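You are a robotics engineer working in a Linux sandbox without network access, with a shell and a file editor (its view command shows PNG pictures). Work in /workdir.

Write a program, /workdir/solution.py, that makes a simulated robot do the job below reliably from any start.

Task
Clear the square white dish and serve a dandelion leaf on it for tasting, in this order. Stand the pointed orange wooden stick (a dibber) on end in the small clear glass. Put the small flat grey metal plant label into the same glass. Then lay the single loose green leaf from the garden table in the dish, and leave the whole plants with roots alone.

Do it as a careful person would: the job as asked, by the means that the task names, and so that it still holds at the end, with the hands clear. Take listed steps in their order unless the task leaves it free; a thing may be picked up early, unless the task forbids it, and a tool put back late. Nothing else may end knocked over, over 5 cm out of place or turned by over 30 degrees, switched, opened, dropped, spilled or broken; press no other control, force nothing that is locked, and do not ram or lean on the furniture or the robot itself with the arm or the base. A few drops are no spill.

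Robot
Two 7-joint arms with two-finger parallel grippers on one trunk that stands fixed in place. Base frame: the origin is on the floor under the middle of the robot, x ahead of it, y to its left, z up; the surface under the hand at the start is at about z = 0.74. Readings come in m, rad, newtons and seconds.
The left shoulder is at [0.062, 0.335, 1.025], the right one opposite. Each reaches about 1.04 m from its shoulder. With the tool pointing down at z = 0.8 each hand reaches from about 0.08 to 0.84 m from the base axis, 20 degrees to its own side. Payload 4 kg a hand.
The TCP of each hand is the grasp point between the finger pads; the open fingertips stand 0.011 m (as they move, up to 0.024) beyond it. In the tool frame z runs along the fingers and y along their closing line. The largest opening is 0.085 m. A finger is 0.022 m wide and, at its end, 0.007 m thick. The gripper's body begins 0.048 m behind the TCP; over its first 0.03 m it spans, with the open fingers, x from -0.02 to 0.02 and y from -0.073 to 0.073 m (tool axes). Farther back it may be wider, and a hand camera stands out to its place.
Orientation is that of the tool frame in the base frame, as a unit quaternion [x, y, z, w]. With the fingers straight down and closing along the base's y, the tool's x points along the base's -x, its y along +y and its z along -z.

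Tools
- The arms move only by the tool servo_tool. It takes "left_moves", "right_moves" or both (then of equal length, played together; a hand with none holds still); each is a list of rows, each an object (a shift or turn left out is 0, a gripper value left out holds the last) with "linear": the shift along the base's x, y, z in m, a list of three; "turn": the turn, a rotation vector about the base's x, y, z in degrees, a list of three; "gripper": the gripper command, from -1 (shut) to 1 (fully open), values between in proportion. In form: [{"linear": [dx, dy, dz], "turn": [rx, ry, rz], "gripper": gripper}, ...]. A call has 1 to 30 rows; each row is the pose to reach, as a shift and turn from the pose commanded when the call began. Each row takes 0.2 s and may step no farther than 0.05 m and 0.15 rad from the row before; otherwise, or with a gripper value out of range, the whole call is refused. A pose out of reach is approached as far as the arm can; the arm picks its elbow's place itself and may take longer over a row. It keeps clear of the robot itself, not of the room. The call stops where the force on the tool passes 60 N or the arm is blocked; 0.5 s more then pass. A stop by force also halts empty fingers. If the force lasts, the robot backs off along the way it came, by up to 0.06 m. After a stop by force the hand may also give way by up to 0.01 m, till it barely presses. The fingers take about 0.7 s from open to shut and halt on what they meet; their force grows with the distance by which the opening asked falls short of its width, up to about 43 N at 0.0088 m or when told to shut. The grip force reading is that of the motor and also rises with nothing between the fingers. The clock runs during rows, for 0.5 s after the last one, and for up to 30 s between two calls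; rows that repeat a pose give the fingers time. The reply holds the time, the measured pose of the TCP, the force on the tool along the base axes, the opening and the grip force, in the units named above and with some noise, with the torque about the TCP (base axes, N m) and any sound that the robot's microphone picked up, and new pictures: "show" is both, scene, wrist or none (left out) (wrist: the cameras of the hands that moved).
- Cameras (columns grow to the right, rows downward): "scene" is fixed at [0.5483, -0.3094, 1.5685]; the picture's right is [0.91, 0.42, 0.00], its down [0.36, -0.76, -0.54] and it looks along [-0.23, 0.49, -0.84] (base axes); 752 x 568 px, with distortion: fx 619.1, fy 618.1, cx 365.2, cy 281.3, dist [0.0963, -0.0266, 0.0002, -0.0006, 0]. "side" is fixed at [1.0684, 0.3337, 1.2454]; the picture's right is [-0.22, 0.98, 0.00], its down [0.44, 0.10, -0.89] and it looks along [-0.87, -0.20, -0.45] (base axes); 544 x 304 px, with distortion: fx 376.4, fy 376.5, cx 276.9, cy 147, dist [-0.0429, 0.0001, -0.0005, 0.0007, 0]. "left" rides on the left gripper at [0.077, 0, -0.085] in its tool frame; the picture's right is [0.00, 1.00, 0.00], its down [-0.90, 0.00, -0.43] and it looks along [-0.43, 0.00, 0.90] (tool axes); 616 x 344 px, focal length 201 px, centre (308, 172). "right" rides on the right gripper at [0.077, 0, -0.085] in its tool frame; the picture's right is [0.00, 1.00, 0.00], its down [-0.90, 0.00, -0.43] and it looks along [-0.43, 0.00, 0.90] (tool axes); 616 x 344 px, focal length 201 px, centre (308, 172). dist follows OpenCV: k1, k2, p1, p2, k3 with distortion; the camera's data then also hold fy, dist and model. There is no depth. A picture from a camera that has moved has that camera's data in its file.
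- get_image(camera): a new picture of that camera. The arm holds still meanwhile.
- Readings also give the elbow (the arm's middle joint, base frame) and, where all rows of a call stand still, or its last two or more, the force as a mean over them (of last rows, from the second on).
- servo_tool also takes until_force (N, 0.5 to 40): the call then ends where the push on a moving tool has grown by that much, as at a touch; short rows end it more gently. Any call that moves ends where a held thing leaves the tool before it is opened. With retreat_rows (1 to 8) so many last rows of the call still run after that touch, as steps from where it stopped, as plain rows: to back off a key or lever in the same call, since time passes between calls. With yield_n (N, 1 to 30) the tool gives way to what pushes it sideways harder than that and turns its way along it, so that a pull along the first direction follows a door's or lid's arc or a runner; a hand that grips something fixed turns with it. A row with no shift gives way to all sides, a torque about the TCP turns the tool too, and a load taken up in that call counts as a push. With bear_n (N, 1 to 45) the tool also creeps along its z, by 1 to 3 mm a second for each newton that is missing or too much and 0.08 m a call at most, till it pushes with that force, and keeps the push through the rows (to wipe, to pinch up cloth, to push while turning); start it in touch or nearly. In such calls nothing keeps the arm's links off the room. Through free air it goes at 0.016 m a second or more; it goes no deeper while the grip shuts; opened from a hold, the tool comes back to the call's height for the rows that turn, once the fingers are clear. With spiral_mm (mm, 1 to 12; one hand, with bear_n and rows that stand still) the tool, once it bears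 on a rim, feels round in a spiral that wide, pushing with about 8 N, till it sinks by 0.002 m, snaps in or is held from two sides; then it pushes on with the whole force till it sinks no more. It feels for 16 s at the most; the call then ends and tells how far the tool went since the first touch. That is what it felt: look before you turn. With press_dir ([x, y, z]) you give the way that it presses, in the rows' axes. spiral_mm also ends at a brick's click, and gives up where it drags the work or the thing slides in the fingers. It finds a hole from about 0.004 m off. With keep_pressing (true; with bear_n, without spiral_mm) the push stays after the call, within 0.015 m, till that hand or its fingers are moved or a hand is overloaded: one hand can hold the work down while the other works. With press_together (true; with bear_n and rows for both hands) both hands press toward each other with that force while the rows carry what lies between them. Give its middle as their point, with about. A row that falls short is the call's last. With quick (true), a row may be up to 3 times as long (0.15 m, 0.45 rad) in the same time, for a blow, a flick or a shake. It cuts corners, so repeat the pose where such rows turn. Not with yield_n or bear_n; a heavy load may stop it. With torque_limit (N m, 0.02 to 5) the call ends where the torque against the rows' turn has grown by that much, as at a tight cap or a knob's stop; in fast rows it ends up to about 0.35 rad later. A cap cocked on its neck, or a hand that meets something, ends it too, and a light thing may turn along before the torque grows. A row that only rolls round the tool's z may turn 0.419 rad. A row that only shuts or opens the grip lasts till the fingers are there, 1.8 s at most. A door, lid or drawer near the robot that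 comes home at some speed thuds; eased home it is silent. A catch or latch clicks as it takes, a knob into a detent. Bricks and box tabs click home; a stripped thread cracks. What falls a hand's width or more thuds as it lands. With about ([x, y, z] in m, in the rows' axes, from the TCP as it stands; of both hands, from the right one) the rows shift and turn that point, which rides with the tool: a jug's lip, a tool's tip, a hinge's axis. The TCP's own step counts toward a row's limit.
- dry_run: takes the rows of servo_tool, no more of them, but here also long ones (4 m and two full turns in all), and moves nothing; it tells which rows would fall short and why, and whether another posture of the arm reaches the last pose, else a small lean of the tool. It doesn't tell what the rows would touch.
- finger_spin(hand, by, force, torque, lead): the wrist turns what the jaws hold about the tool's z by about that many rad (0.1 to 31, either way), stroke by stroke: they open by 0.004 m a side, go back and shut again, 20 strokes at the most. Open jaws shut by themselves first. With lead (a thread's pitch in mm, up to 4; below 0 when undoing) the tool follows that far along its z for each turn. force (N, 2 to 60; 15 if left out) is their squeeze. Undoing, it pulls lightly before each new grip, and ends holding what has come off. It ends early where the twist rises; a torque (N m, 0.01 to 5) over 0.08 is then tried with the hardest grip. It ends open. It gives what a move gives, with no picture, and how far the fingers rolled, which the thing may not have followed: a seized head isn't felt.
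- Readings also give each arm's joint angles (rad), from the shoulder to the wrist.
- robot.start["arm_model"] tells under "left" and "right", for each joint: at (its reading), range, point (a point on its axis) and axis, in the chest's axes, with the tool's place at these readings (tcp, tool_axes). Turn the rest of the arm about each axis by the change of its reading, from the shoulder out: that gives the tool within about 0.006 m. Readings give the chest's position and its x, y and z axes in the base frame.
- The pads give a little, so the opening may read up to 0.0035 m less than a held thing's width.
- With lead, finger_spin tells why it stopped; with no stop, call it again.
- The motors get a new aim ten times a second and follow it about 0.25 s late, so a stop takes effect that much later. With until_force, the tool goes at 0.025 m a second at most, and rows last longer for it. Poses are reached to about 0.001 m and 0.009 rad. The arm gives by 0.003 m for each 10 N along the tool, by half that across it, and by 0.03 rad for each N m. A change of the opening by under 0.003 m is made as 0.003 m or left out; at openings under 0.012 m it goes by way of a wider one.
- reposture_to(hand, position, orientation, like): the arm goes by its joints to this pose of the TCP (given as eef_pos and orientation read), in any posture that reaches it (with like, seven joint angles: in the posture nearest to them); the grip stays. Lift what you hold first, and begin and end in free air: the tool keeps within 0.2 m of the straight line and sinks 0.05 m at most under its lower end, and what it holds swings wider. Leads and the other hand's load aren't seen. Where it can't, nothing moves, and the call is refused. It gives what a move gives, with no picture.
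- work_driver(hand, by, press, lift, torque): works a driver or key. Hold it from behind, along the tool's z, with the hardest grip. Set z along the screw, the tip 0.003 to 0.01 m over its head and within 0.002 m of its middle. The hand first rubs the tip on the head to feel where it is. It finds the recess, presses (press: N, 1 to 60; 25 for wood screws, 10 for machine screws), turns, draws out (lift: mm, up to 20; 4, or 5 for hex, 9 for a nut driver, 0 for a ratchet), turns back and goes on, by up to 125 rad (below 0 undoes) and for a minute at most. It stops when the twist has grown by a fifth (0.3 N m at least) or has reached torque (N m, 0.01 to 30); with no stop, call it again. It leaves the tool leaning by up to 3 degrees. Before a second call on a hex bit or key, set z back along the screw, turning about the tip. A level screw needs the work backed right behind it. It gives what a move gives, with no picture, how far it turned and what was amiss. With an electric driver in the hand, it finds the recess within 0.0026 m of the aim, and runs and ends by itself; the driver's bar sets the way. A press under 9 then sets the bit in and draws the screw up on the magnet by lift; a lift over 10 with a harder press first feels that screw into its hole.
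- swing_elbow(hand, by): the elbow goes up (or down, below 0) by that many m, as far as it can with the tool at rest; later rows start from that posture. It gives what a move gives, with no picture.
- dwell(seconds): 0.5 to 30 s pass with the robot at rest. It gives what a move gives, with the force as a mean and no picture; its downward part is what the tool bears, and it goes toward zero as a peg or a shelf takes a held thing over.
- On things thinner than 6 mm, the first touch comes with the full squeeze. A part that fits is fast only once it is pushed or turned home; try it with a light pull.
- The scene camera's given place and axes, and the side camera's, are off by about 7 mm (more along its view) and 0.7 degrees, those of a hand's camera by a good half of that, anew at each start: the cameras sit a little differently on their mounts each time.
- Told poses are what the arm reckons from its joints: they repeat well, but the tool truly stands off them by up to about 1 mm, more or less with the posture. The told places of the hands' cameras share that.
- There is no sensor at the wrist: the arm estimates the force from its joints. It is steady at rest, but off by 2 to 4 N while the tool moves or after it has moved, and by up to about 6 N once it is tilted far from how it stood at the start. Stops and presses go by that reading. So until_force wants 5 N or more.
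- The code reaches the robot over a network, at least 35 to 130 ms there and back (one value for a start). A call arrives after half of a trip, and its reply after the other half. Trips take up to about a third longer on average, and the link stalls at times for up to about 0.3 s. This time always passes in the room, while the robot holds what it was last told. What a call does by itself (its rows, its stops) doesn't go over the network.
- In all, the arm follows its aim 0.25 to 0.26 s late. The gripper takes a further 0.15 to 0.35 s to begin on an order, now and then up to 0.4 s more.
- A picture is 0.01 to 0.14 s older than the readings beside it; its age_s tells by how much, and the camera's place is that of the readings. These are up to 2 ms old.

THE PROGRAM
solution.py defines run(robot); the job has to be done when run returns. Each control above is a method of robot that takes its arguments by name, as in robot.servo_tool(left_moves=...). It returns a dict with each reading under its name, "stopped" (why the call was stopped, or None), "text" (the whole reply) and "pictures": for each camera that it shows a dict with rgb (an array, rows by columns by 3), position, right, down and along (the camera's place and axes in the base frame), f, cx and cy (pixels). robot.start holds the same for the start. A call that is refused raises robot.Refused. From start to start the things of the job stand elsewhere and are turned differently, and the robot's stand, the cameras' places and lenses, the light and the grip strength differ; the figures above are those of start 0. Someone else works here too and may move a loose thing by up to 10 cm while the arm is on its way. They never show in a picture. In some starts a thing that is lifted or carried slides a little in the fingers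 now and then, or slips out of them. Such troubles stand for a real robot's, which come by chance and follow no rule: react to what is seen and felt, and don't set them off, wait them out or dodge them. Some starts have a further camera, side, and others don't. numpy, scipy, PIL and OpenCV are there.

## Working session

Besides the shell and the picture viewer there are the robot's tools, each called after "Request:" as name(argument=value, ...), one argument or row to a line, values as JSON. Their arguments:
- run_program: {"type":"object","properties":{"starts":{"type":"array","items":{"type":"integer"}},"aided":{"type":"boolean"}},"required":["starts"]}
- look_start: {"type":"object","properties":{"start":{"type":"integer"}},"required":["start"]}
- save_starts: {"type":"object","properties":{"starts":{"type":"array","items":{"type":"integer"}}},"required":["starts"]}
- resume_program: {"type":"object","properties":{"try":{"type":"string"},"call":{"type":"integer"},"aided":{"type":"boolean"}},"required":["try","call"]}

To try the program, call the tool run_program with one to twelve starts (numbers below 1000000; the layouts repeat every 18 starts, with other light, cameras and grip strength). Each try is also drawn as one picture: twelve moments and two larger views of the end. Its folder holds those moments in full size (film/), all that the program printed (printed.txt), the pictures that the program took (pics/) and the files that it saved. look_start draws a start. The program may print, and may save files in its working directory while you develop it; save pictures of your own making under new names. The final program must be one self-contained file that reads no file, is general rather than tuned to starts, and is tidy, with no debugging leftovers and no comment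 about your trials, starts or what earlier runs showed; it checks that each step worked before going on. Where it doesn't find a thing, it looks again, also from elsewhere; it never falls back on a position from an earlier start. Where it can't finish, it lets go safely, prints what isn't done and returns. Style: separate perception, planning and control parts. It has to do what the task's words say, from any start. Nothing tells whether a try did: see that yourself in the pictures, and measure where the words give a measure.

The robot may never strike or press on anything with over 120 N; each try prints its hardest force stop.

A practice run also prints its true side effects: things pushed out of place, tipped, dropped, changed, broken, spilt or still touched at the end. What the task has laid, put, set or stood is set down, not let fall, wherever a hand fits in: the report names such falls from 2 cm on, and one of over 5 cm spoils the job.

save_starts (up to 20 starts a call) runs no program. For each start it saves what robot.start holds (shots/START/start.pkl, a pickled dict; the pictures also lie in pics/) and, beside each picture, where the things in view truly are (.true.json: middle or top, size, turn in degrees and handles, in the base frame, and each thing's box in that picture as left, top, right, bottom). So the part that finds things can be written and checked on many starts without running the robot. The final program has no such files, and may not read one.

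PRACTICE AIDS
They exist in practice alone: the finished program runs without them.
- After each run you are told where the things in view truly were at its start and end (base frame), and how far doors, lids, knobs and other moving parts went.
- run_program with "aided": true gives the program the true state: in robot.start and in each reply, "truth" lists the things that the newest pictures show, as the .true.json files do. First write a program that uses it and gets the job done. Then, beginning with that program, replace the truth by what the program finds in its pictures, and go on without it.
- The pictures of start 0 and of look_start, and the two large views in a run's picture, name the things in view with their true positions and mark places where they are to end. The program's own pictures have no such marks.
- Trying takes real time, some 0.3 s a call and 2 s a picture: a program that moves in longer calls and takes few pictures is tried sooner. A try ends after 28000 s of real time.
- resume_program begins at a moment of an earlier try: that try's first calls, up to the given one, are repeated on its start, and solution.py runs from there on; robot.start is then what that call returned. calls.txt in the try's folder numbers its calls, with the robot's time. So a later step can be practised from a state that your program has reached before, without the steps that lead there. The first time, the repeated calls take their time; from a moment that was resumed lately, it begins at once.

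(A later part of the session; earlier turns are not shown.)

Request:
run_program(
  starts=[221,222,223,224,225,226,227,228,229],
)

```text
start 221: the program ran to its end; ended at 218 s after 128 calls; force stops 0; side effects: none; picture: runs/057_start221/film.png
truly, at the start (base frame, m): wooden dibber middle [0.48, 0.163, 0.76], turned 161.0 degrees; small glass top [0.514, 0.43, 0.749], turned 143.0 degrees; zinc plant label middle [0.514, 0.171, 0.747], turned -22.0 degrees; dandelion leaf middle [0.47, -0.121, 0.741], its own corners [[0.418, -0.068, 0.741], [0.481, -0.165, 0.743], [0.514, -0.154, 0.743], [0.423, -0.064, 0.741]], 100% lying open; dish top [0.527, 0.191, 0.746], turned 71.0 degrees; twine spool middle [0.506, 0.086, 0.778], turned 90.0 degrees; small glass middle [0.514, 0.43, 0.769], turned 143.0 degrees; twine end middle [0.552, 0.082, 0.752]; short twine middle [0.591, 0.027, 0.741]; square dish middle [0.527, 0.191, 0.749], turned 71.0 degrees; twine coil middle [0.592, 0.114, 0.742]; cigarette stub middle [0.661, 0.096, 0.76], turned 98.0 degrees; wooden salad bowl middle [0.715, 0.51, 0.795], turned 90.0 degrees; cigarette stub middle [0.668, 0.086, 0.753], turned 170.0 degrees; cigarette stub middle [0.675, 0.098, 0.76], turned 78.0 degrees; cigarette stub middle [0.667, 0.108, 0.753], turned 174.0 degrees
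truly, at the end (base frame, m): wooden dibber middle [0.514, 0.451, 0.812], turned 83.0 degrees; small glass top [0.514, 0.43, 0.749], turned 143.0 degrees; zinc plant label middle [0.508, 0.429, 0.772], turned -72.0 degrees; dandelion leaf middle [0.523, 0.19, 0.75], its own corners [[0.486, 0.247, 0.752], [0.522, 0.146, 0.747], [0.557, 0.147, 0.751], [0.484, 0.243, 0.755]], 100% lying open; dish top [0.527, 0.191, 0.746], turned 71.0 degrees; square dish middle [0.527, 0.191, 0.749], turned 71.0 degrees; twine spool middle [0.506, 0.086, 0.778], turned 90.0 degrees; twine end middle [0.552, 0.082, 0.752]; twine coil middle [0.592, 0.114, 0.742]; small glass middle [0.514, 0.43, 0.769], turned 143.0 degrees; cigarette stub middle [0.661, 0.096, 0.76], turned 98.0 degrees; cigarette stub middle [0.672, 0.119, 0.753], turned -178.0 degrees; cigarette stub middle [0.667, 0.108, 0.753], turned 174.0 degrees; cigarette stub middle [0.675, 0.098, 0.76], turned 78.0 degrees; ashtray middle [0.67, 0.102, 0.753], turned 90.0 degrees; cigarette stub middle [0.674, 0.097, 0.753], turned -174.0 degrees
[218] The job is done.

start 222: the program ran to its end; ended at 212 s after 127 calls; force stops 0; side effects: none; picture: runs/057_start222/film.png
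truly, at the start (base frame, m): wooden dibber middle [0.48, 0.162, 0.76], turned 161.0 degrees; small glass top [0.46, 0.468, 0.749], turned 87.0 degrees; zinc plant label middle [0.515, 0.171, 0.747], turned -22.0 degrees; dandelion leaf middle [0.47, -0.121, 0.741], its own corners [[0.418, -0.068, 0.741], [0.481, -0.165, 0.743], [0.514, -0.154, 0.743], [0.423, -0.064, 0.741]], 100% lying open; dish top [0.528, 0.191, 0.746], turned 71.0 degrees; small glass middle [0.46, 0.468, 0.769], turned 87.0 degrees; twine spool middle [0.506, 0.086, 0.778], turned 90.0 degrees; wooden salad bowl middle [0.715, 0.51, 0.795], turned 90.0 degrees; twine end middle [0.552, 0.082, 0.752]; short twine middle [0.591, 0.027, 0.741]; square dish middle [0.527, 0.191, 0.749], turned 71.0 degrees; twine coil middle [0.592, 0.114, 0.742]; cigarette stub middle [0.661, 0.096, 0.76], turned 98.0 degrees; cigarette stub middle [0.668, 0.086, 0.753], turned 170.0 degrees; cigarette stub middle [0.675, 0.098, 0.76], turned 78.0 degrees; cigarette stub middle [0.667, 0.108, 0.753], turned 174.0 degrees
truly, at the end (base frame, m): wooden dibber middle [0.445, 0.481, 0.812], turned 132.0 degrees; small glass top [0.46, 0.468, 0.749], turned 87.0 degrees; zinc plant label middle [0.465, 0.464, 0.774], turned -31.0 degrees; dandelion leaf middle [0.522, 0.192, 0.75], its own corners [[0.486, 0.253, 0.757], [0.52, 0.149, 0.747], [0.555, 0.148, 0.752], [0.483, 0.248, 0.76]], 100% lying open; dish top [0.527, 0.191, 0.746], turned 71.0 degrees; square dish middle [0.527, 0.191, 0.749], turned 71.0 degrees; twine spool middle [0.506, 0.086, 0.778], turned 90.0 degrees; twine end middle [0.552, 0.082, 0.752]; twine coil middle [0.592, 0.114, 0.742]; cigarette stub middle [0.661, 0.096, 0.76],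 turned 98.0 degrees; cigarette stub middle [0.672, 0.119, 0.753], turned -178.0 degrees; cigarette stub middle [0.667, 0.108, 0.753], turned 174.0 degrees; cigarette stub middle [0.675, 0.098, 0.76], turned 78.0 degrees; ashtray middle [0.67, 0.102, 0.753], turned 90.0 degrees; cigarette stub middle [0.674, 0.097, 0.753], turned -174.0 degrees; cigarette stub middle [0.668, 0.086, 0.753], turned 170.0 degrees
[212] The job is done.

start 223: the program ran to its end; ended at 231 s after 134 calls; force stops 0; side effects: none; picture: runs/057_start223/film.png
truly, at the start (base frame, m): wooden dibber middle [0.43, 0.162, 0.76], turned 161.0 degrees; small glass top [0.3, 0.101, 0.749], turned 30.0 degrees; zinc plant label middle [0.465, 0.171, 0.747], turned -22.0 degrees; dandelion leaf middle [0.42, -0.121, 0.741], its own corners [[0.368, -0.068, 0.741], [0.431, -0.165, 0.743], [0.464, -0.154, 0.743], [0.373, -0.064, 0.741]], 100% lying open; dish top [0.478, 0.191, 0.746], turned 71.0 degrees; square dish middle [0.477, 0.191, 0.749], turned 71.0 degrees; twine spool middle [0.456, 0.086, 0.778], turned 90.0 degrees; twine coil middle [0.542, 0.114, 0.742]; twine end middle [0.502, 0.082, 0.752]; small glass middle [0.3, 0.101, 0.769], turned 30.0 degrees; cigarette stub middle [0.622, 0.119, 0.753], turned -178.0 degrees; cigarette stub middle [0.611, 0.096, 0.76], turned 98.0 degrees; cigarette stub middle [0.617, 0.108, 0.753], turned 174.0 degrees; cigarette stub middle [0.625, 0.098, 0.76], turned 78.0 degrees; ashtray middle [0.62, 0.102, 0.753], turned 90.0 degrees; cigarette stub middle [0.624, 0.097, 0.753], turned -174.0 degrees
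truly, at the end (base frame, m): wooden dibber middle [0.284, 0.091, 0.812], turned -151.0 degrees; small glass top [0.3, 0.101, 0.749], turned 30.0 degrees; zinc plant label middle [0.304, 0.107, 0.774], turned 21.0 degrees; dandelion leaf middle [0.47, 0.194, 0.75], its own corners [[0.435, 0.254, 0.758], [0.465, 0.152, 0.747], [0.499, 0.148, 0.752], [0.437, 0.252, 0.764]], 100% lying open; dish top [0.477, 0.191, 0.746], turned 71.0 degrees; square dish middle [0.477, 0.191, 0.749], turned 71.0 degrees; twine spool middle [0.456, 0.086, 0.778], turned 90.0 degrees; twine end middle [0.502, 0.082, 0.752]; twine coil middle [0.542, 0.114, 0.742]; cigarette stub middle [0.611, 0.096, 0.76], turned 98.0 degrees; small glass middle [0.3, 0.101, 0.769], turned 30.0 degrees; cigarette stub middle [0.622, 0.119, 0.753], turned -178.0 degrees; cigarette stub middle [0.617, 0.108, 0.753], turned 174.0 degrees; cigarette stub middle [0.625, 0.098, 0.76], turned 78.0 degrees; ashtray middle [0.62, 0.102, 0.753], turned 90.0 degrees; cigarette stub middle [0.624, 0.097, 0.753], turned -174.0 degrees
[230] The job is done.

start 224: the program ran to its end; ended at 472 s after 297 calls; force stops 0; side effects: none; picture: runs/057_start224/film.png
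truly, at the start (base frame, m): wooden dibber middle [0.43, 0.162, 0.76], turned 161.0 degrees; small glass top [0.363, 0.408, 0.749], turned -8.0 degrees; zinc plant label middle [0.465, 0.171, 0.747], turned -22.0 degrees; dandelion leaf middle [0.42, -0.121, 0.741], its own corners [[0.368, -0.068, 0.741], [0.431, -0.165, 0.743], [0.464, -0.154, 0.743], [0.373, -0.064, 0.741]], 100% lying open; dish top [0.478, 0.191, 0.746], turned 71.0 degrees; twine spool middle [0.456, 0.086, 0.778], turned 90.0 degrees; twine end middle [0.502, 0.082, 0.752]; short twine middle [0.541, 0.027, 0.741]; twine coil middle [0.542, 0.114, 0.742]; square dish middle [0.477, 0.191, 0.749], turned 71.0 degrees; small glass middle [0.363, 0.408, 0.769], turned -8.0 degrees; cigarette stub middle [0.611, 0.096, 0.76], turned 98.0 degrees; cigarette stub middle [0.618, 0.086, 0.753], turned 170.0 degrees; cigarette stub middle [0.625, 0.098, 0.76], turned 78.0 degrees; cigarette stub middle [0.617, 0.108, 0.753], turned 174.0 degrees; cigarette stub middle [0.624, 0.097, 0.753], turned -174.0 degrees
truly, at the end (base frame, m): wooden dibber middle [0.346, 0.418, 0.813], turned 145.0 degrees; small glass top [0.363, 0.408, 0.749], turned -8.0 degrees; zinc plant label middle [0.367, 0.409, 0.769], turned -86.0 degrees; dandelion leaf middle [0.498, -0.136, 0.745], its own corners [[0.547, -0.083, 0.74], [0.489, -0.179, 0.741], [0.455, -0.169, 0.74], [0.541, -0.079, 0.74]], 100% lying open; dish top [0.477, 0.192, 0.746], turned 71.0 degrees; square dish middle [0.477, 0.192, 0.749], turned 71.0 degrees; twine spool middle [0.456, 0.086, 0.778], turned 90.0 degrees; twine coil middle [0.542, 0.114, 0.742]; twine end middle [0.502, 0.082, 0.752]; cigarette stub middle [0.611, 0.096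, 0.76], turned 98.0 degrees; cigarette stub middle [0.622, 0.119, 0.753], turned -178.0 degrees; cigarette stub middle [0.617, 0.108, 0.753], turned 174.0 degrees; cigarette stub middle [0.625, 0.098, 0.76], turned 78.0 degrees; ashtray middle [0.62, 0.102, 0.753], turned 90.0 degrees; cigarette stub middle [0.624, 0.097, 0.753], turned -174.0 degrees; cigarette stub middle [0.618, 0.086, 0.753], turned 170.0 degrees
[69] a move was cut short: stopped in row 5 (left hand): the held thing left the tool; the comm
[162] the fingers are empty
[208] a move was cut short: stopped in row 4 (left hand): the held thing left the tool; the comm
[301] the leaf is not in the fingers
[325] the fingers meet something above the ground
[348] the fingers meet something above the ground
[372] the fingers meet something above the ground
[394] the fingers meet something above the ground
[417] the fingers meet something above the ground
[439] the fingers meet something above the ground
[462] the fingers meet something above the ground
[472] Not done: lay the leaf in the dish

start 225: the program ran to its end; ended at 284 s after 167 calls; force stops 0; side effects: none; picture: runs/057_start225/film.png
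truly, at the start (base frame, m): wooden dibber middle [0.48, 0.112, 0.76], turned 161.0 degrees; small glass top [0.312, 0.121, 0.749], turned -59.0 degrees; zinc plant label middle [0.515, 0.121, 0.747], turned -22.0 degrees; dandelion leaf middle [0.47, -0.171, 0.741], its own corners [[0.418, -0.118, 0.741], [0.481, -0.215, 0.743], [0.514, -0.204, 0.743], [0.423, -0.114, 0.741]], 100% lying open; dish top [0.528, 0.141, 0.746], turned 71.0 degrees; square dish middle [0.527, 0.141, 0.749], turned 71.0 degrees; twine spool middle [0.506, 0.036, 0.778], turned 90.0 degrees; small glass middle [0.312, 0.121, 0.769], turned -59.0 degrees; twine end middle [0.552, 0.032, 0.752]; short twine middle [0.591, -0.023, 0.741]; twine coil middle [0.592, 0.064, 0.742]; cigarette stub middle [0.672, 0.069, 0.753], turned -178.0 degrees; cigarette stub middle [0.661, 0.046, 0.76], turned 98.0 degrees; cigarette stub middle [0.667, 0.058, 0.753], turned 174.0 degrees; cigarette stub middle [0.675, 0.048, 0.76], turned 78.0 degrees; ashtray middle [0.67, 0.052, 0.753], turned 90.0 degrees
truly, at the end (base frame, m): wooden dibber middle [0.292, 0.115, 0.812], turned -166.0 degrees; small glass top [0.312, 0.121, 0.749], turned -59.0 degrees; zinc plant label middle [0.313, 0.128, 0.77], turned -8.0 degrees; dandelion leaf middle [0.52, 0.144, 0.749], its own corners [[0.489, 0.208, 0.751], [0.515, 0.1, 0.748], [0.55, 0.098, 0.751], [0.489, 0.206, 0.757]], 100% lying open; dish top [0.527, 0.141, 0.746], turned 71.0 degrees; square dish middle [0.527, 0.141, 0.749], turned 71.0 degrees; twine spool middle [0.506, 0.036, 0.778], turned 90.0 degrees; twine end middle [0.552, 0.032, 0.752]; twine coil middle [0.592, 0.064, 0.742]; small glass middle [0.312, 0.121, 0.769], turned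 -59.0 degrees; cigarette stub middle [0.661, 0.046, 0.76], turned 98.0 degrees; cigarette stub middle [0.672, 0.069, 0.753], turned -178.0 degrees; cigarette stub middle [0.667, 0.058, 0.753], turned 174.0 degrees; cigarette stub middle [0.675, 0.048, 0.76], turned 78.0 degrees; ashtray middle [0.67, 0.052, 0.753], turned 90.0 degrees; cigarette stub middle [0.674, 0.047, 0.753], turned -174.0 degrees
[74] a move was cut short: stopped in row 2 (left hand): the held thing left the tool; the comm
[182] a move was cut short: stopped in row 6 (left hand): the held thing left the tool; the comm
[284] The job is done.

start 226: the program ran to its end; ended at 211 s after 127 calls; force stops 0; side effects: none; picture: runs/057_start226/film.png
truly, at the start (base frame, m): wooden dibber middle [0.48, 0.112, 0.76], turned 161.0 degrees; small glass top [0.507, 0.319, 0.749], turned 28.0 degrees; zinc plant label middle [0.515, 0.121, 0.747], turned -22.0 degrees; dandelion leaf middle [0.47, -0.171, 0.741], its own corners [[0.418, -0.118, 0.741], [0.481, -0.215, 0.743], [0.514, -0.204, 0.743], [0.423, -0.114, 0.741]], 100% lying open; dish top [0.528, 0.141, 0.746], turned 71.0 degrees; small glass middle [0.507, 0.319, 0.769], turned 28.0 degrees; wooden salad bowl middle [0.715, 0.46, 0.795], turned 90.0 degrees; twine spool middle [0.506, 0.036, 0.778], turned 90.0 degrees; twine end middle [0.552, 0.032, 0.752]; square dish middle [0.527, 0.141, 0.749], turned 71.0 degrees; short twine middle [0.591, -0.023, 0.741]; twine coil middle [0.592, 0.064, 0.742]; cigarette stub middle [0.661, 0.046, 0.76], turned 98.0 degrees; cigarette stub middle [0.668, 0.036, 0.753], turned 170.0 degrees; cigarette stub middle [0.675, 0.048, 0.76], turned 78.0 degrees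; cigarette stub middle [0.667, 0.058, 0.753], turned 174.0 degrees
truly, at the end (base frame, m): wooden dibber middle [0.493, 0.334, 0.812], turned 136.0 degrees; small glass top [0.507, 0.319, 0.749], turned 28.0 degrees; zinc plant label middle [0.506, 0.314, 0.769], turned 5.0 degrees; dandelion leaf middle [0.524, 0.144, 0.749], its own corners [[0.485, 0.203, 0.756], [0.525, 0.1, 0.748], [0.56, 0.102, 0.751], [0.483, 0.199, 0.76]], 100% lying open; dish top [0.527, 0.141, 0.746], turned 71.0 degrees; square dish middle [0.527, 0.141, 0.749], turned 71.0 degrees; twine spool middle [0.506, 0.036, 0.778], turned 90.0 degrees; small glass middle [0.507, 0.319, 0.769], turned 28.0 degrees; twine end middle [0.552, 0.032, 0.752]; twine coil middle [0.592, 0.064, 0.742]; cigarette stub middle [0.661, 0.046, 0.76], turned 98.0 degrees; cigarette stub middle [0.672, 0.069, 0.753], turned -178.0 degrees; cigarette stub middle [0.667, 0.058, 0.753], turned 174.0 degrees; cigarette stub middle [0.675, 0.048, 0.76], turned 78.0 degrees; ashtray middle [0.67, 0.052, 0.753], turned 90.0 degrees; cigarette stub middle [0.674, 0.047, 0.753], turned -174.0 degrees
[211] The job is done.

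start 227: the program ran to its end; ended at 213 s after 127 calls; force stops 0; side effects: none; picture: runs/057_start227/film.png
truly, at the start (base frame, m): wooden dibber middle [0.48, 0.112, 0.76], turned 161.0 degrees; small glass top [0.34, 0.04, 0.749], turned -42.0 degrees; zinc plant label middle [0.515, 0.121, 0.747], turned -22.0 degrees; dandelion leaf middle [0.47, -0.171, 0.741], its own corners [[0.418, -0.118, 0.741], [0.481, -0.215, 0.743], [0.514, -0.204, 0.743], [0.423, -0.114, 0.741]], 100% lying open; dish top [0.528, 0.141, 0.746], turned 71.0 degrees; twine spool middle [0.506, 0.036, 0.778], turned 90.0 degrees; small glass middle [0.34, 0.04, 0.769], turned -42.0 degrees; twine end middle [0.552, 0.032, 0.752]; short twine middle [0.591, -0.023, 0.741]; twine coil middle [0.592, 0.064, 0.742]; cigarette stub middle [0.661, 0.046, 0.76], turned 98.0 degrees; cigarette stub middle [0.668, 0.036, 0.753], turned 170.0 degrees; square dish middle [0.527, 0.141, 0.749], turned 71.0 degrees; cigarette stub middle [0.675, 0.048, 0.76], turned 78.0 degrees; cigarette stub middle [0.674, 0.047, 0.753], turned -174.0 degrees; cigarette stub middle [0.667, 0.058, 0.753], turned 174.0 degrees
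truly, at the end (base frame, m): wooden dibber middle [0.324, 0.029, 0.812], turned -151.0 degrees; small glass top [0.34, 0.04, 0.749], turned -42.0 degrees; zinc plant label middle [0.34, 0.039, 0.777], turned 31.0 degrees; dandelion leaf middle [0.522, 0.146, 0.749], its own corners [[0.493, 0.21, 0.747], [0.514, 0.103, 0.747], [0.549, 0.098, 0.752], [0.491, 0.208, 0.753]], 100% lying open; dish top [0.528, 0.141, 0.746], turned 71.0 degrees; square dish middle [0.528, 0.141, 0.749], turned 71.0 degrees; twine spool middle [0.506, 0.036, 0.778], turned 90.0 degrees; twine coil middle [0.593, 0.072, 0.742]; twine end middle [0.552, 0.032, 0.752]; cigarette stub middle [0.661, 0.046, 0.76], turned 98.0 degrees; cigarette stub middle [0.672, 0.069, 0.753], turned -178.0 degrees; cigarette stub middle [0.667, 0.058, 0.753], turned 174.0 degrees; cigarette stub middle [0.675, 0.048, 0.76], turned 78.0 degrees; small glass middle [0.34, 0.04, 0.769], turned -42.0 degrees; ashtray middle [0.67, 0.052, 0.753], turned 90.0 degrees; cigarette stub middle [0.674, 0.047, 0.753], turned -174.0 degrees
[213] The job is done.

start 228: the program ran to its end; ended at 207 s after 127 calls; force stops 0; side effects: none; picture: runs/057_start228/film.png
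truly, at the start (base frame, m): wooden dibber middle [0.48, 0.112, 0.76], turned 161.0 degrees; small glass top [0.47, 0.297, 0.749], turned 34.0 degrees; zinc plant label middle [0.515, 0.121, 0.747], turned -22.0 degrees; dandelion leaf middle [0.47, -0.171, 0.741], its own corners [[0.418, -0.118, 0.741], [0.481, -0.215, 0.743], [0.514, -0.204, 0.743], [0.423, -0.114, 0.741]], 100% lying open; dish top [0.528, 0.141, 0.746], turned 71.0 degrees; twine spool middle [0.506, 0.036, 0.778], turned 90.0 degrees; small glass middle [0.47, 0.297, 0.769], turned 34.0 degrees; wooden salad bowl middle [0.715, 0.46, 0.795], turned 90.0 degrees; twine end middle [0.552, 0.032, 0.752]; short twine middle [0.591, -0.023, 0.741]; square dish middle [0.527, 0.141, 0.749], turned 71.0 degrees; twine coil middle [0.592, 0.064, 0.742]; cigarette stub middle [0.661, 0.046, 0.76], turned 98.0 degrees; cigarette stub middle [0.668, 0.036, 0.753], turned 170.0 degrees; cigarette stub middle [0.675, 0.048, 0.76], turned 78.0 degrees; cigarette stub middle [0.667, 0.058, 0.753], turned 174.0 degrees
truly, at the end (base frame, m): wooden dibber middle [0.453, 0.306, 0.812], turned 151.0 degrees; small glass top [0.47, 0.297, 0.749], turned 34.0 degrees; zinc plant label middle [0.468, 0.29, 0.772], turned -14.0 degrees; dandelion leaf middle [0.521, 0.141, 0.749], its own corners [[0.488, 0.205, 0.755], [0.519, 0.097, 0.747], [0.554, 0.097, 0.751], [0.487, 0.202, 0.76]], 100% lying open; dish top [0.528, 0.142, 0.746], turned 71.0 degrees; square dish middle [0.528, 0.142, 0.749], turned 71.0 degrees; twine spool middle [0.506, 0.036, 0.778], turned 90.0 degrees; small glass middle [0.47, 0.297, 0.769], turned 34.0 degrees; twine end middle [0.552, 0.032, 0.752]; twine coil middle [0.592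, 0.064, 0.742]; cigarette stub middle [0.661, 0.046, 0.76], turned 98.0 degrees; cigarette stub middle [0.672, 0.069, 0.753], turned -178.0 degrees; cigarette stub middle [0.667, 0.058, 0.753], turned 174.0 degrees; cigarette stub middle [0.675, 0.048, 0.76], turned 78.0 degrees; ashtray middle [0.67, 0.052, 0.753], turned 90.0 degrees; cigarette stub middle [0.674, 0.047, 0.753], turned -174.0 degrees
[206] The job is done.

start 229: the program ran to its end; ended at 240 s after 149 calls; force stops 0; side effects: none; picture: runs/057_start229/film.png
truly, at the start (base frame, m): wooden dibber middle [0.53, 0.162, 0.76], turned 161.0 degrees; small glass top [0.363, 0.129, 0.749], turned -83.0 degrees; zinc plant label middle [0.565, 0.171, 0.747], turned -22.0 degrees; dandelion leaf middle [0.52, -0.121, 0.741], its own corners [[0.468, -0.068, 0.741], [0.531, -0.165, 0.743], [0.564, -0.154, 0.743], [0.473, -0.064, 0.741]], 100% lying open; dish top [0.578, 0.191, 0.746], turned 71.0 degrees; square dish middle [0.577, 0.191, 0.749], turned 71.0 degrees; twine spool middle [0.556, 0.086, 0.778], turned 90.0 degrees; wooden salad bowl middle [0.765, 0.51, 0.795], turned 90.0 degrees; small glass middle [0.363, 0.129, 0.769], turned -83.0 degrees; twine end middle [0.602, 0.082, 0.752]; short twine middle [0.641, 0.027, 0.741]; twine coil middle [0.642, 0.114, 0.742]
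truly, at the end (base frame, m): wooden dibber middle [0.344, 0.135, 0.812], turned 165.0 degrees; small glass top [0.363, 0.129, 0.749], turned -83.0 degrees; zinc plant label middle [0.37, 0.129, 0.774], turned -17.0 degrees; dandelion leaf middle [0.567, 0.197, 0.752], its own corners [[0.541, 0.254, 0.778], [0.558, 0.156, 0.747], [0.592, 0.15, 0.751], [0.545, 0.25, 0.782]], 100% lying open; dish top [0.576, 0.192, 0.746], turned 71.0 degrees; square dish middle [0.576, 0.192, 0.749], turned 71.0 degrees; twine spool middle [0.556, 0.086, 0.778], turned 90.0 degrees; twine end middle [0.602, 0.082, 0.752]; twine coil middle [0.642, 0.113, 0.742]; cigarette stub middle [0.711, 0.096, 0.76], turned 98.0 degrees; cigarette stub middle [0.722, 0.119, 0.753], turned -178.0 degrees; cigarette stub middle [0.717, 0.108, 0.753], turned 174.0 degrees; cigarette stub middle [0.725, 0.098, 0.76], turned 78.0 degrees; small glass middle [0.363, 0.129, 0.769], turned -83.0 degrees; ashtray middle [0.72, 0.102, 0.753], turned 90.0 degrees; cigarette stub middle [0.724, 0.097, 0.753], turned -174.0 degrees
[181] the leaf is no longer where it was
[197] the leaf is no longer where it was
[240] The job is done.
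```

```bash
cd /workdir && cat o.sh; sh o.sh 057_start224 265 375 | cut -c1-190; echo ======; sh o.sh 057_start229 160 215 | cut -c1-190; ls runs/057_start224/pics | tail -30 | tr '\n' ' '
```

```text
# compact log: o.sh run [from_time] [to_time]
awk -F'[][ ]+' -v a=${2:-0} -v b=${3:-9999} '($2+0>=a && $2+0<=b) || $0 !~ /^\[/' /workdir/runs/$1/out.txt | grep -v "find_dish\|chose a viewpoint" | sed 's/stopped in row \([0-9]*\) (left hand): the force on the tool changed.*/TOUCH/; s/ [0-9.]*s / /' | cut -c1-170
[271.1 c166] glass_candidates [('(363.5,408.0)', 0.97)] 
[279.6 c172] find_standing_dibber (346.6,418.8,811.5) yaw 144.7 el 79.0 c0.58 
[279.6 c172] label_in_glass 0.64 
[285.4 c175] find_leaf (424.5,-124.4,742.0) yaw -51.6 el 0.0 
[285.4 c175] leaf_grasps 20
[288.5 c177] chose the leaf (397.2,-89.9,764.0) h128 z(-0.00,0.00,-1.00) room 88.4
[289.2 c178] find_leaf (424.5,-124.1,742.0) yaw -52.5 el 0.0 
[289.2 c178] leaf_grasps 20
[292.7 c181]    servo (397.9,-89.6,769.5) w 0.0296 gf 0.0 F [-3.4, -0.6, -1.3] 
[295.4 c182]    servo (397.9,-89.2,763.7) w 0.0296 gf 0.1 F [-2.8, 0.6, -1.0] TOUCH
[298.7 c184]    servo (396.9,-88.9,764.4) w 0.0016 gf 19.5 F [-3.3, 0.8, 3.1] 
[301.4 c186] leaf_in_fingers 0.0 
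[301.4 c186] !! the leaf is not in the fingers
[303.1 c187]    servo (397.0,-88.4,832.6) w 0.0092 gf 0.1 F [-1.7, 1.6, -2.2] 
[313.3 c194] find_leaf (498.6,-137.3,742.0) yaw -128.8 el 0.0 
[315.7 c197] find_leaf (496.7,-137.0,742.0) yaw -128.0 el 0.0 
[315.7 c197] leaf_grasps 20
[321.1 c199] chose the leaf (523.8,-102.3,764.0) h52 z(0.00,0.00,-1.00) room 102.2
[321.9 c200] find_leaf (497.9,-135.7,742.0) yaw -129.2 el 0.0 
[321.9 c200] leaf_grasps 20
[325.3 c203]    servo (525.6,-102.0,771.6) w 0.0304 gf 0.1 F [-2.8, 1.8, 0.6] 
[325.3 c203] !! the fingers meet something above the ground
[327.0 c204]    servo (525.5,-102.0,770.9) w 0.0384 gf 0.0 F [-3.0, 1.9, 0.7] 
[337.4 c211] find_leaf (497.2,-135.9,742.0) yaw -129.7 el 0.0 
[337.4 c211] leaf_grasps 20
[342.7 c213] chose the leaf (525.3,-102.1,764.0) h50 z(0.00,0.00,-1.00) room 101.3
[343.5 c214] find_leaf (498.2,-135.3,742.0) yaw -129.0 el 0.0 
[343.5 c214] leaf_grasps 20
[347.1 c217]    servo (526.0,-101.0,771.8) w 0.0304 gf 0.1 F [-3.0, 0.7, -2.0] TOUCH
[348.0 c218]    servo (526.8,-101.8,771.4) w 0.0308 gf 0.0 F [-3.2, 1.3, 2.1] 
[348.0 c218] !! the fingers meet something above the ground
[350.2 c219]    servo (526.6,-101.7,771.6) w 0.0384 gf 0.0 F [-2.8, 0.8, -2.3] 
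[360.8 c226] find_leaf (496.8,-137.4,742.0) yaw -127.6 el 0.0 
[360.8 c226] leaf_grasps 20
[366.1 c228] chose the leaf (523.6,-102.6,764.0) h52 z(0.00,0.00,-1.00) room 102.6
[366.9 c229] find_leaf (498.1,-135.1,742.0) yaw -128.6 el 0.0 
[366.9 c229] leaf_grasps 20
[370.4 c232]    servo (525.0,-100.9,772.2) w 0.0296 gf 0.0 F [-2.0, 1.3, -0.3] TOUCH
[371.5 c233]    servo (525.6,-101.4,771.5) w 0.03 gf 0.1 F [-2.8, 1.9, 3.6] 
[371.5 c233] !! the fingers meet something above the ground
[373.5 c234]    servo (525.5,-101.4,771.6) w 0.0384 gf 0.0 F [-2.0, 2.0, -0.8] 
======
[162.4 c96] glass_candidates [('(363.5,130.5)', 1.01)] 
[170.9 c102] find_standing_dibber (344.5,135.7,810.8) yaw 164.3 el 75.9 c0.49 
[170.9 c102] label_in_glass 0.27 
[170.9 c102] find_lying_label None c0.0 
[177.0 c105] find_leaf (525.3,-123.1,742.0) yaw -51.7 el 0.0 
[177.0 c105] leaf_grasps 20
[180.3 c107] chose the leaf (498.0,-88.5,764.0) h128 z(-0.00,0.00,-1.00) room 89.8
[181.0 c108] find_leaf None 
[181.0 c108] !! the leaf is no longer where it was
[182.6 c109]    servo (498.3,-89.0,849.4) w 0.0375 gf 0.1 F [0.0, 0.8, 1.7] 
[192.5 c116] find_leaf (525.2,-122.5,742.0) yaw -51.1 el 0.0 
[192.5 c116] leaf_grasps 20
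[195.7 c118] chose the leaf (497.6,-88.2,764.0) h129 z(-0.00,0.00,-1.00) room 89.2
[196.6 c119] find_leaf None 
[196.6 c119] !! the leaf is no longer where it was
[198.3 c120]    servo (497.8,-88.0,849.2) w 0.0384 gf 0.1 F [-0.6, -0.2, 0.0] 
[208.2 c127] find_leaf (525.6,-123.1,742.0) yaw -51.3 el 0.0 
[208.2 c127] leaf_grasps 20
[211.4 c129] chose the leaf (498.1,-88.8,764.0) h129 z(-0.00,0.00,-1.00) room 89.8
[212.2 c130] find_leaf (525.3,-122.6,742.0) yaw -51.1 el 0.0 
[212.2 c130] leaf_grasps 20
261_left.json 261_left.png 265_left.json 265_left.png 274_left.json 274_left.png 278_left.json 278_left.png 281_left.json 281_left.png 290_left.json 290_left.png 294_left.json 294_left.png 297_left.json 297_left.png 305_left.json 305_left.png 309_left.json 309_left.png 312_left.json 312_left.png 320_left.json 320_left.png 323_left.json 323_left.png 327_left.json 327_left.png 336_left.json 336_left.png 
```

```bash
cd /workdir && cat mont.py hv.py lg.py; ls runs/057_start224/pics | grep png | tr '\n' ' '; echo; ls runs/057_start229/pics | grep png | tr '\n' ' '
```

```text
import sys,cv2,glob,numpy as np,os
# usage: mont.py out cols scale files...
out,cols,sc=sys.argv[1],int(sys.argv[2]),float(sys.argv[3]);fs=sys.argv[4:]
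ims=[]
for f in fs:
    m=cv2.imread(f);m=cv2.resize(m,None,fx=sc,fy=sc,interpolation=cv2.INTER_CUBIC if sc>1 else cv2.INTER_AREA)
    cv2.putText(m,os.path.basename(f)[:-4],(5,18),0,0.6,(0,0,255),2);ims.append(m)
h=max(m.shape[0] for m in ims);w=max(m.shape[1] for m in ims)
ims=[cv2.copyMakeBorder(m,0,h-m.shape[0],0,w-m.shape[1],0) for m in ims]
while len(ims)%cols: ims.append(ims[0]*0)
cv2.imwrite(out,np.vstack([np.hstack(ims[i:i+cols]) for i in range(0,len(ims),cols)]))
from dl import *
import re,copy
def loadcal(d):
    """calibration as printed in out.txt; gains from the survey views"""
    V,L=runviews(d)
    m=re.search(r'calibrate \S+ \((.*?)\) \((.*?)\)',open(d+"/out.txt").read())
    sh=np.array(eval(m[1]))/1000;tw=np.array(eval(m[2]))/57.3;grid=Grid((0.55,0.12),(0.25,0.40),0.004)
    cols=np.concatenate([a[b] for a,b in (v.sample(v.raw,grid.at(0.74)) for v in V[:7])])
    c=Calibration(sh,tw,WOOD/np.median(cols,0))
    for v in V:v.calibrate(c)
    return V,L,c
def calls(d,key):
    return [int(m) for m in re.findall(r'c(\d+)\] '+key,open(d+'/out.txt').read())]
def tdib(v):
    t=tru(v,'wooden dibber');return t and Rod(np.array(t['centre']),direction(t['yaw'],t['tilt']))
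import pickle,sys,numpy as np
L=pickle.load(open('runs/'+sys.argv[1]+'/log.pkl','rb'))
for i in range(int(sys.argv[2]),int(sys.argv[3])+1):
    n,k,r=L[i]
    rows=k.get('left_moves',[])
    print(i,n,len(rows),{a:b for a,b in k.items() if 'moves' not in a},rows and {a:np.round(b,4).tolist() for a,b in rows[-1].items()})
    t=r['text']
    if 'left_eef_pos' in r:
        print('    ',t[:t.find('time')][:300].replace('\n',' '),r['time'],r['left_eef_pos'],r['left_orientation'],r['left_contact_force'],r['left_torque'],r['left_width'],r['left_grip_force'],r['left_joint angles'])
    else: print('    ',t[:300])
000_left.png 000_right.png 000_scene.png 000_side.png 002_left.png 006_left.png 010_left.png 014_left.png 017_left.png 021_left.png 024_left.png 028_left.png 032_left.png 037_left.png 050_left.png 053_left.png 057_left.png 061_left.png 066_left.png 076_left.png 086_left.png 090_left.png 094_left.png 097_left.png 102_left.png 122_left.png 126_left.png 129_left.png 132_left.png 137_left.png 161_left.png 165_left.png 168_left.png 171_left.png 175_left.png 179_left.png 190_left.png 196_left.png 200_left.png 203_left.png 206_left.png 209_left.png 218_left.png 224_left.png 227_left.png 230_left.png 234_left.png 242_left.png 245_left.png 249_left.png 258_left.png 261_left.png 265_left.png 274_left.png 278_left.png 281_left.png 290_left.png 294_left.png 297_left.png 305_left.png 309_left.png 312_left.png 320_left.png 323_left.png 327_left.png 336_left.png 
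000_left.png 000_right.png 000_scene.png 000_side.png 002_left.png 006_left.png 010_left.png 013_left.png 017_left.png 020_left.png 024_left.png 028_left.png 032_left.png 037_left.png 048_left.png 058_left.png 062_left.png 065_left.png 069_left.png 074_left.png 096_left.png 101_left.png 111_left.png 118_left.png 121_left.png 125_left.png 128_left.png 132_left.png 137_left.png 141_left.png 144_left.png 150_left.png 153_left.png 156_left.png 165_left.png 169_left.png 176_left.png 
```

```bash
cd /workdir && P=runs/057_start224/pics; Q=runs/057_start229/pics; python mont.py m.png 2 1 $P/206_left.png $P/209_left.png $P/218_left.png $P/230_left.png $P/234_left.png $Q/125_left.png $Q/128_left.png $Q/156_left.png
```

```text
(no output)
```

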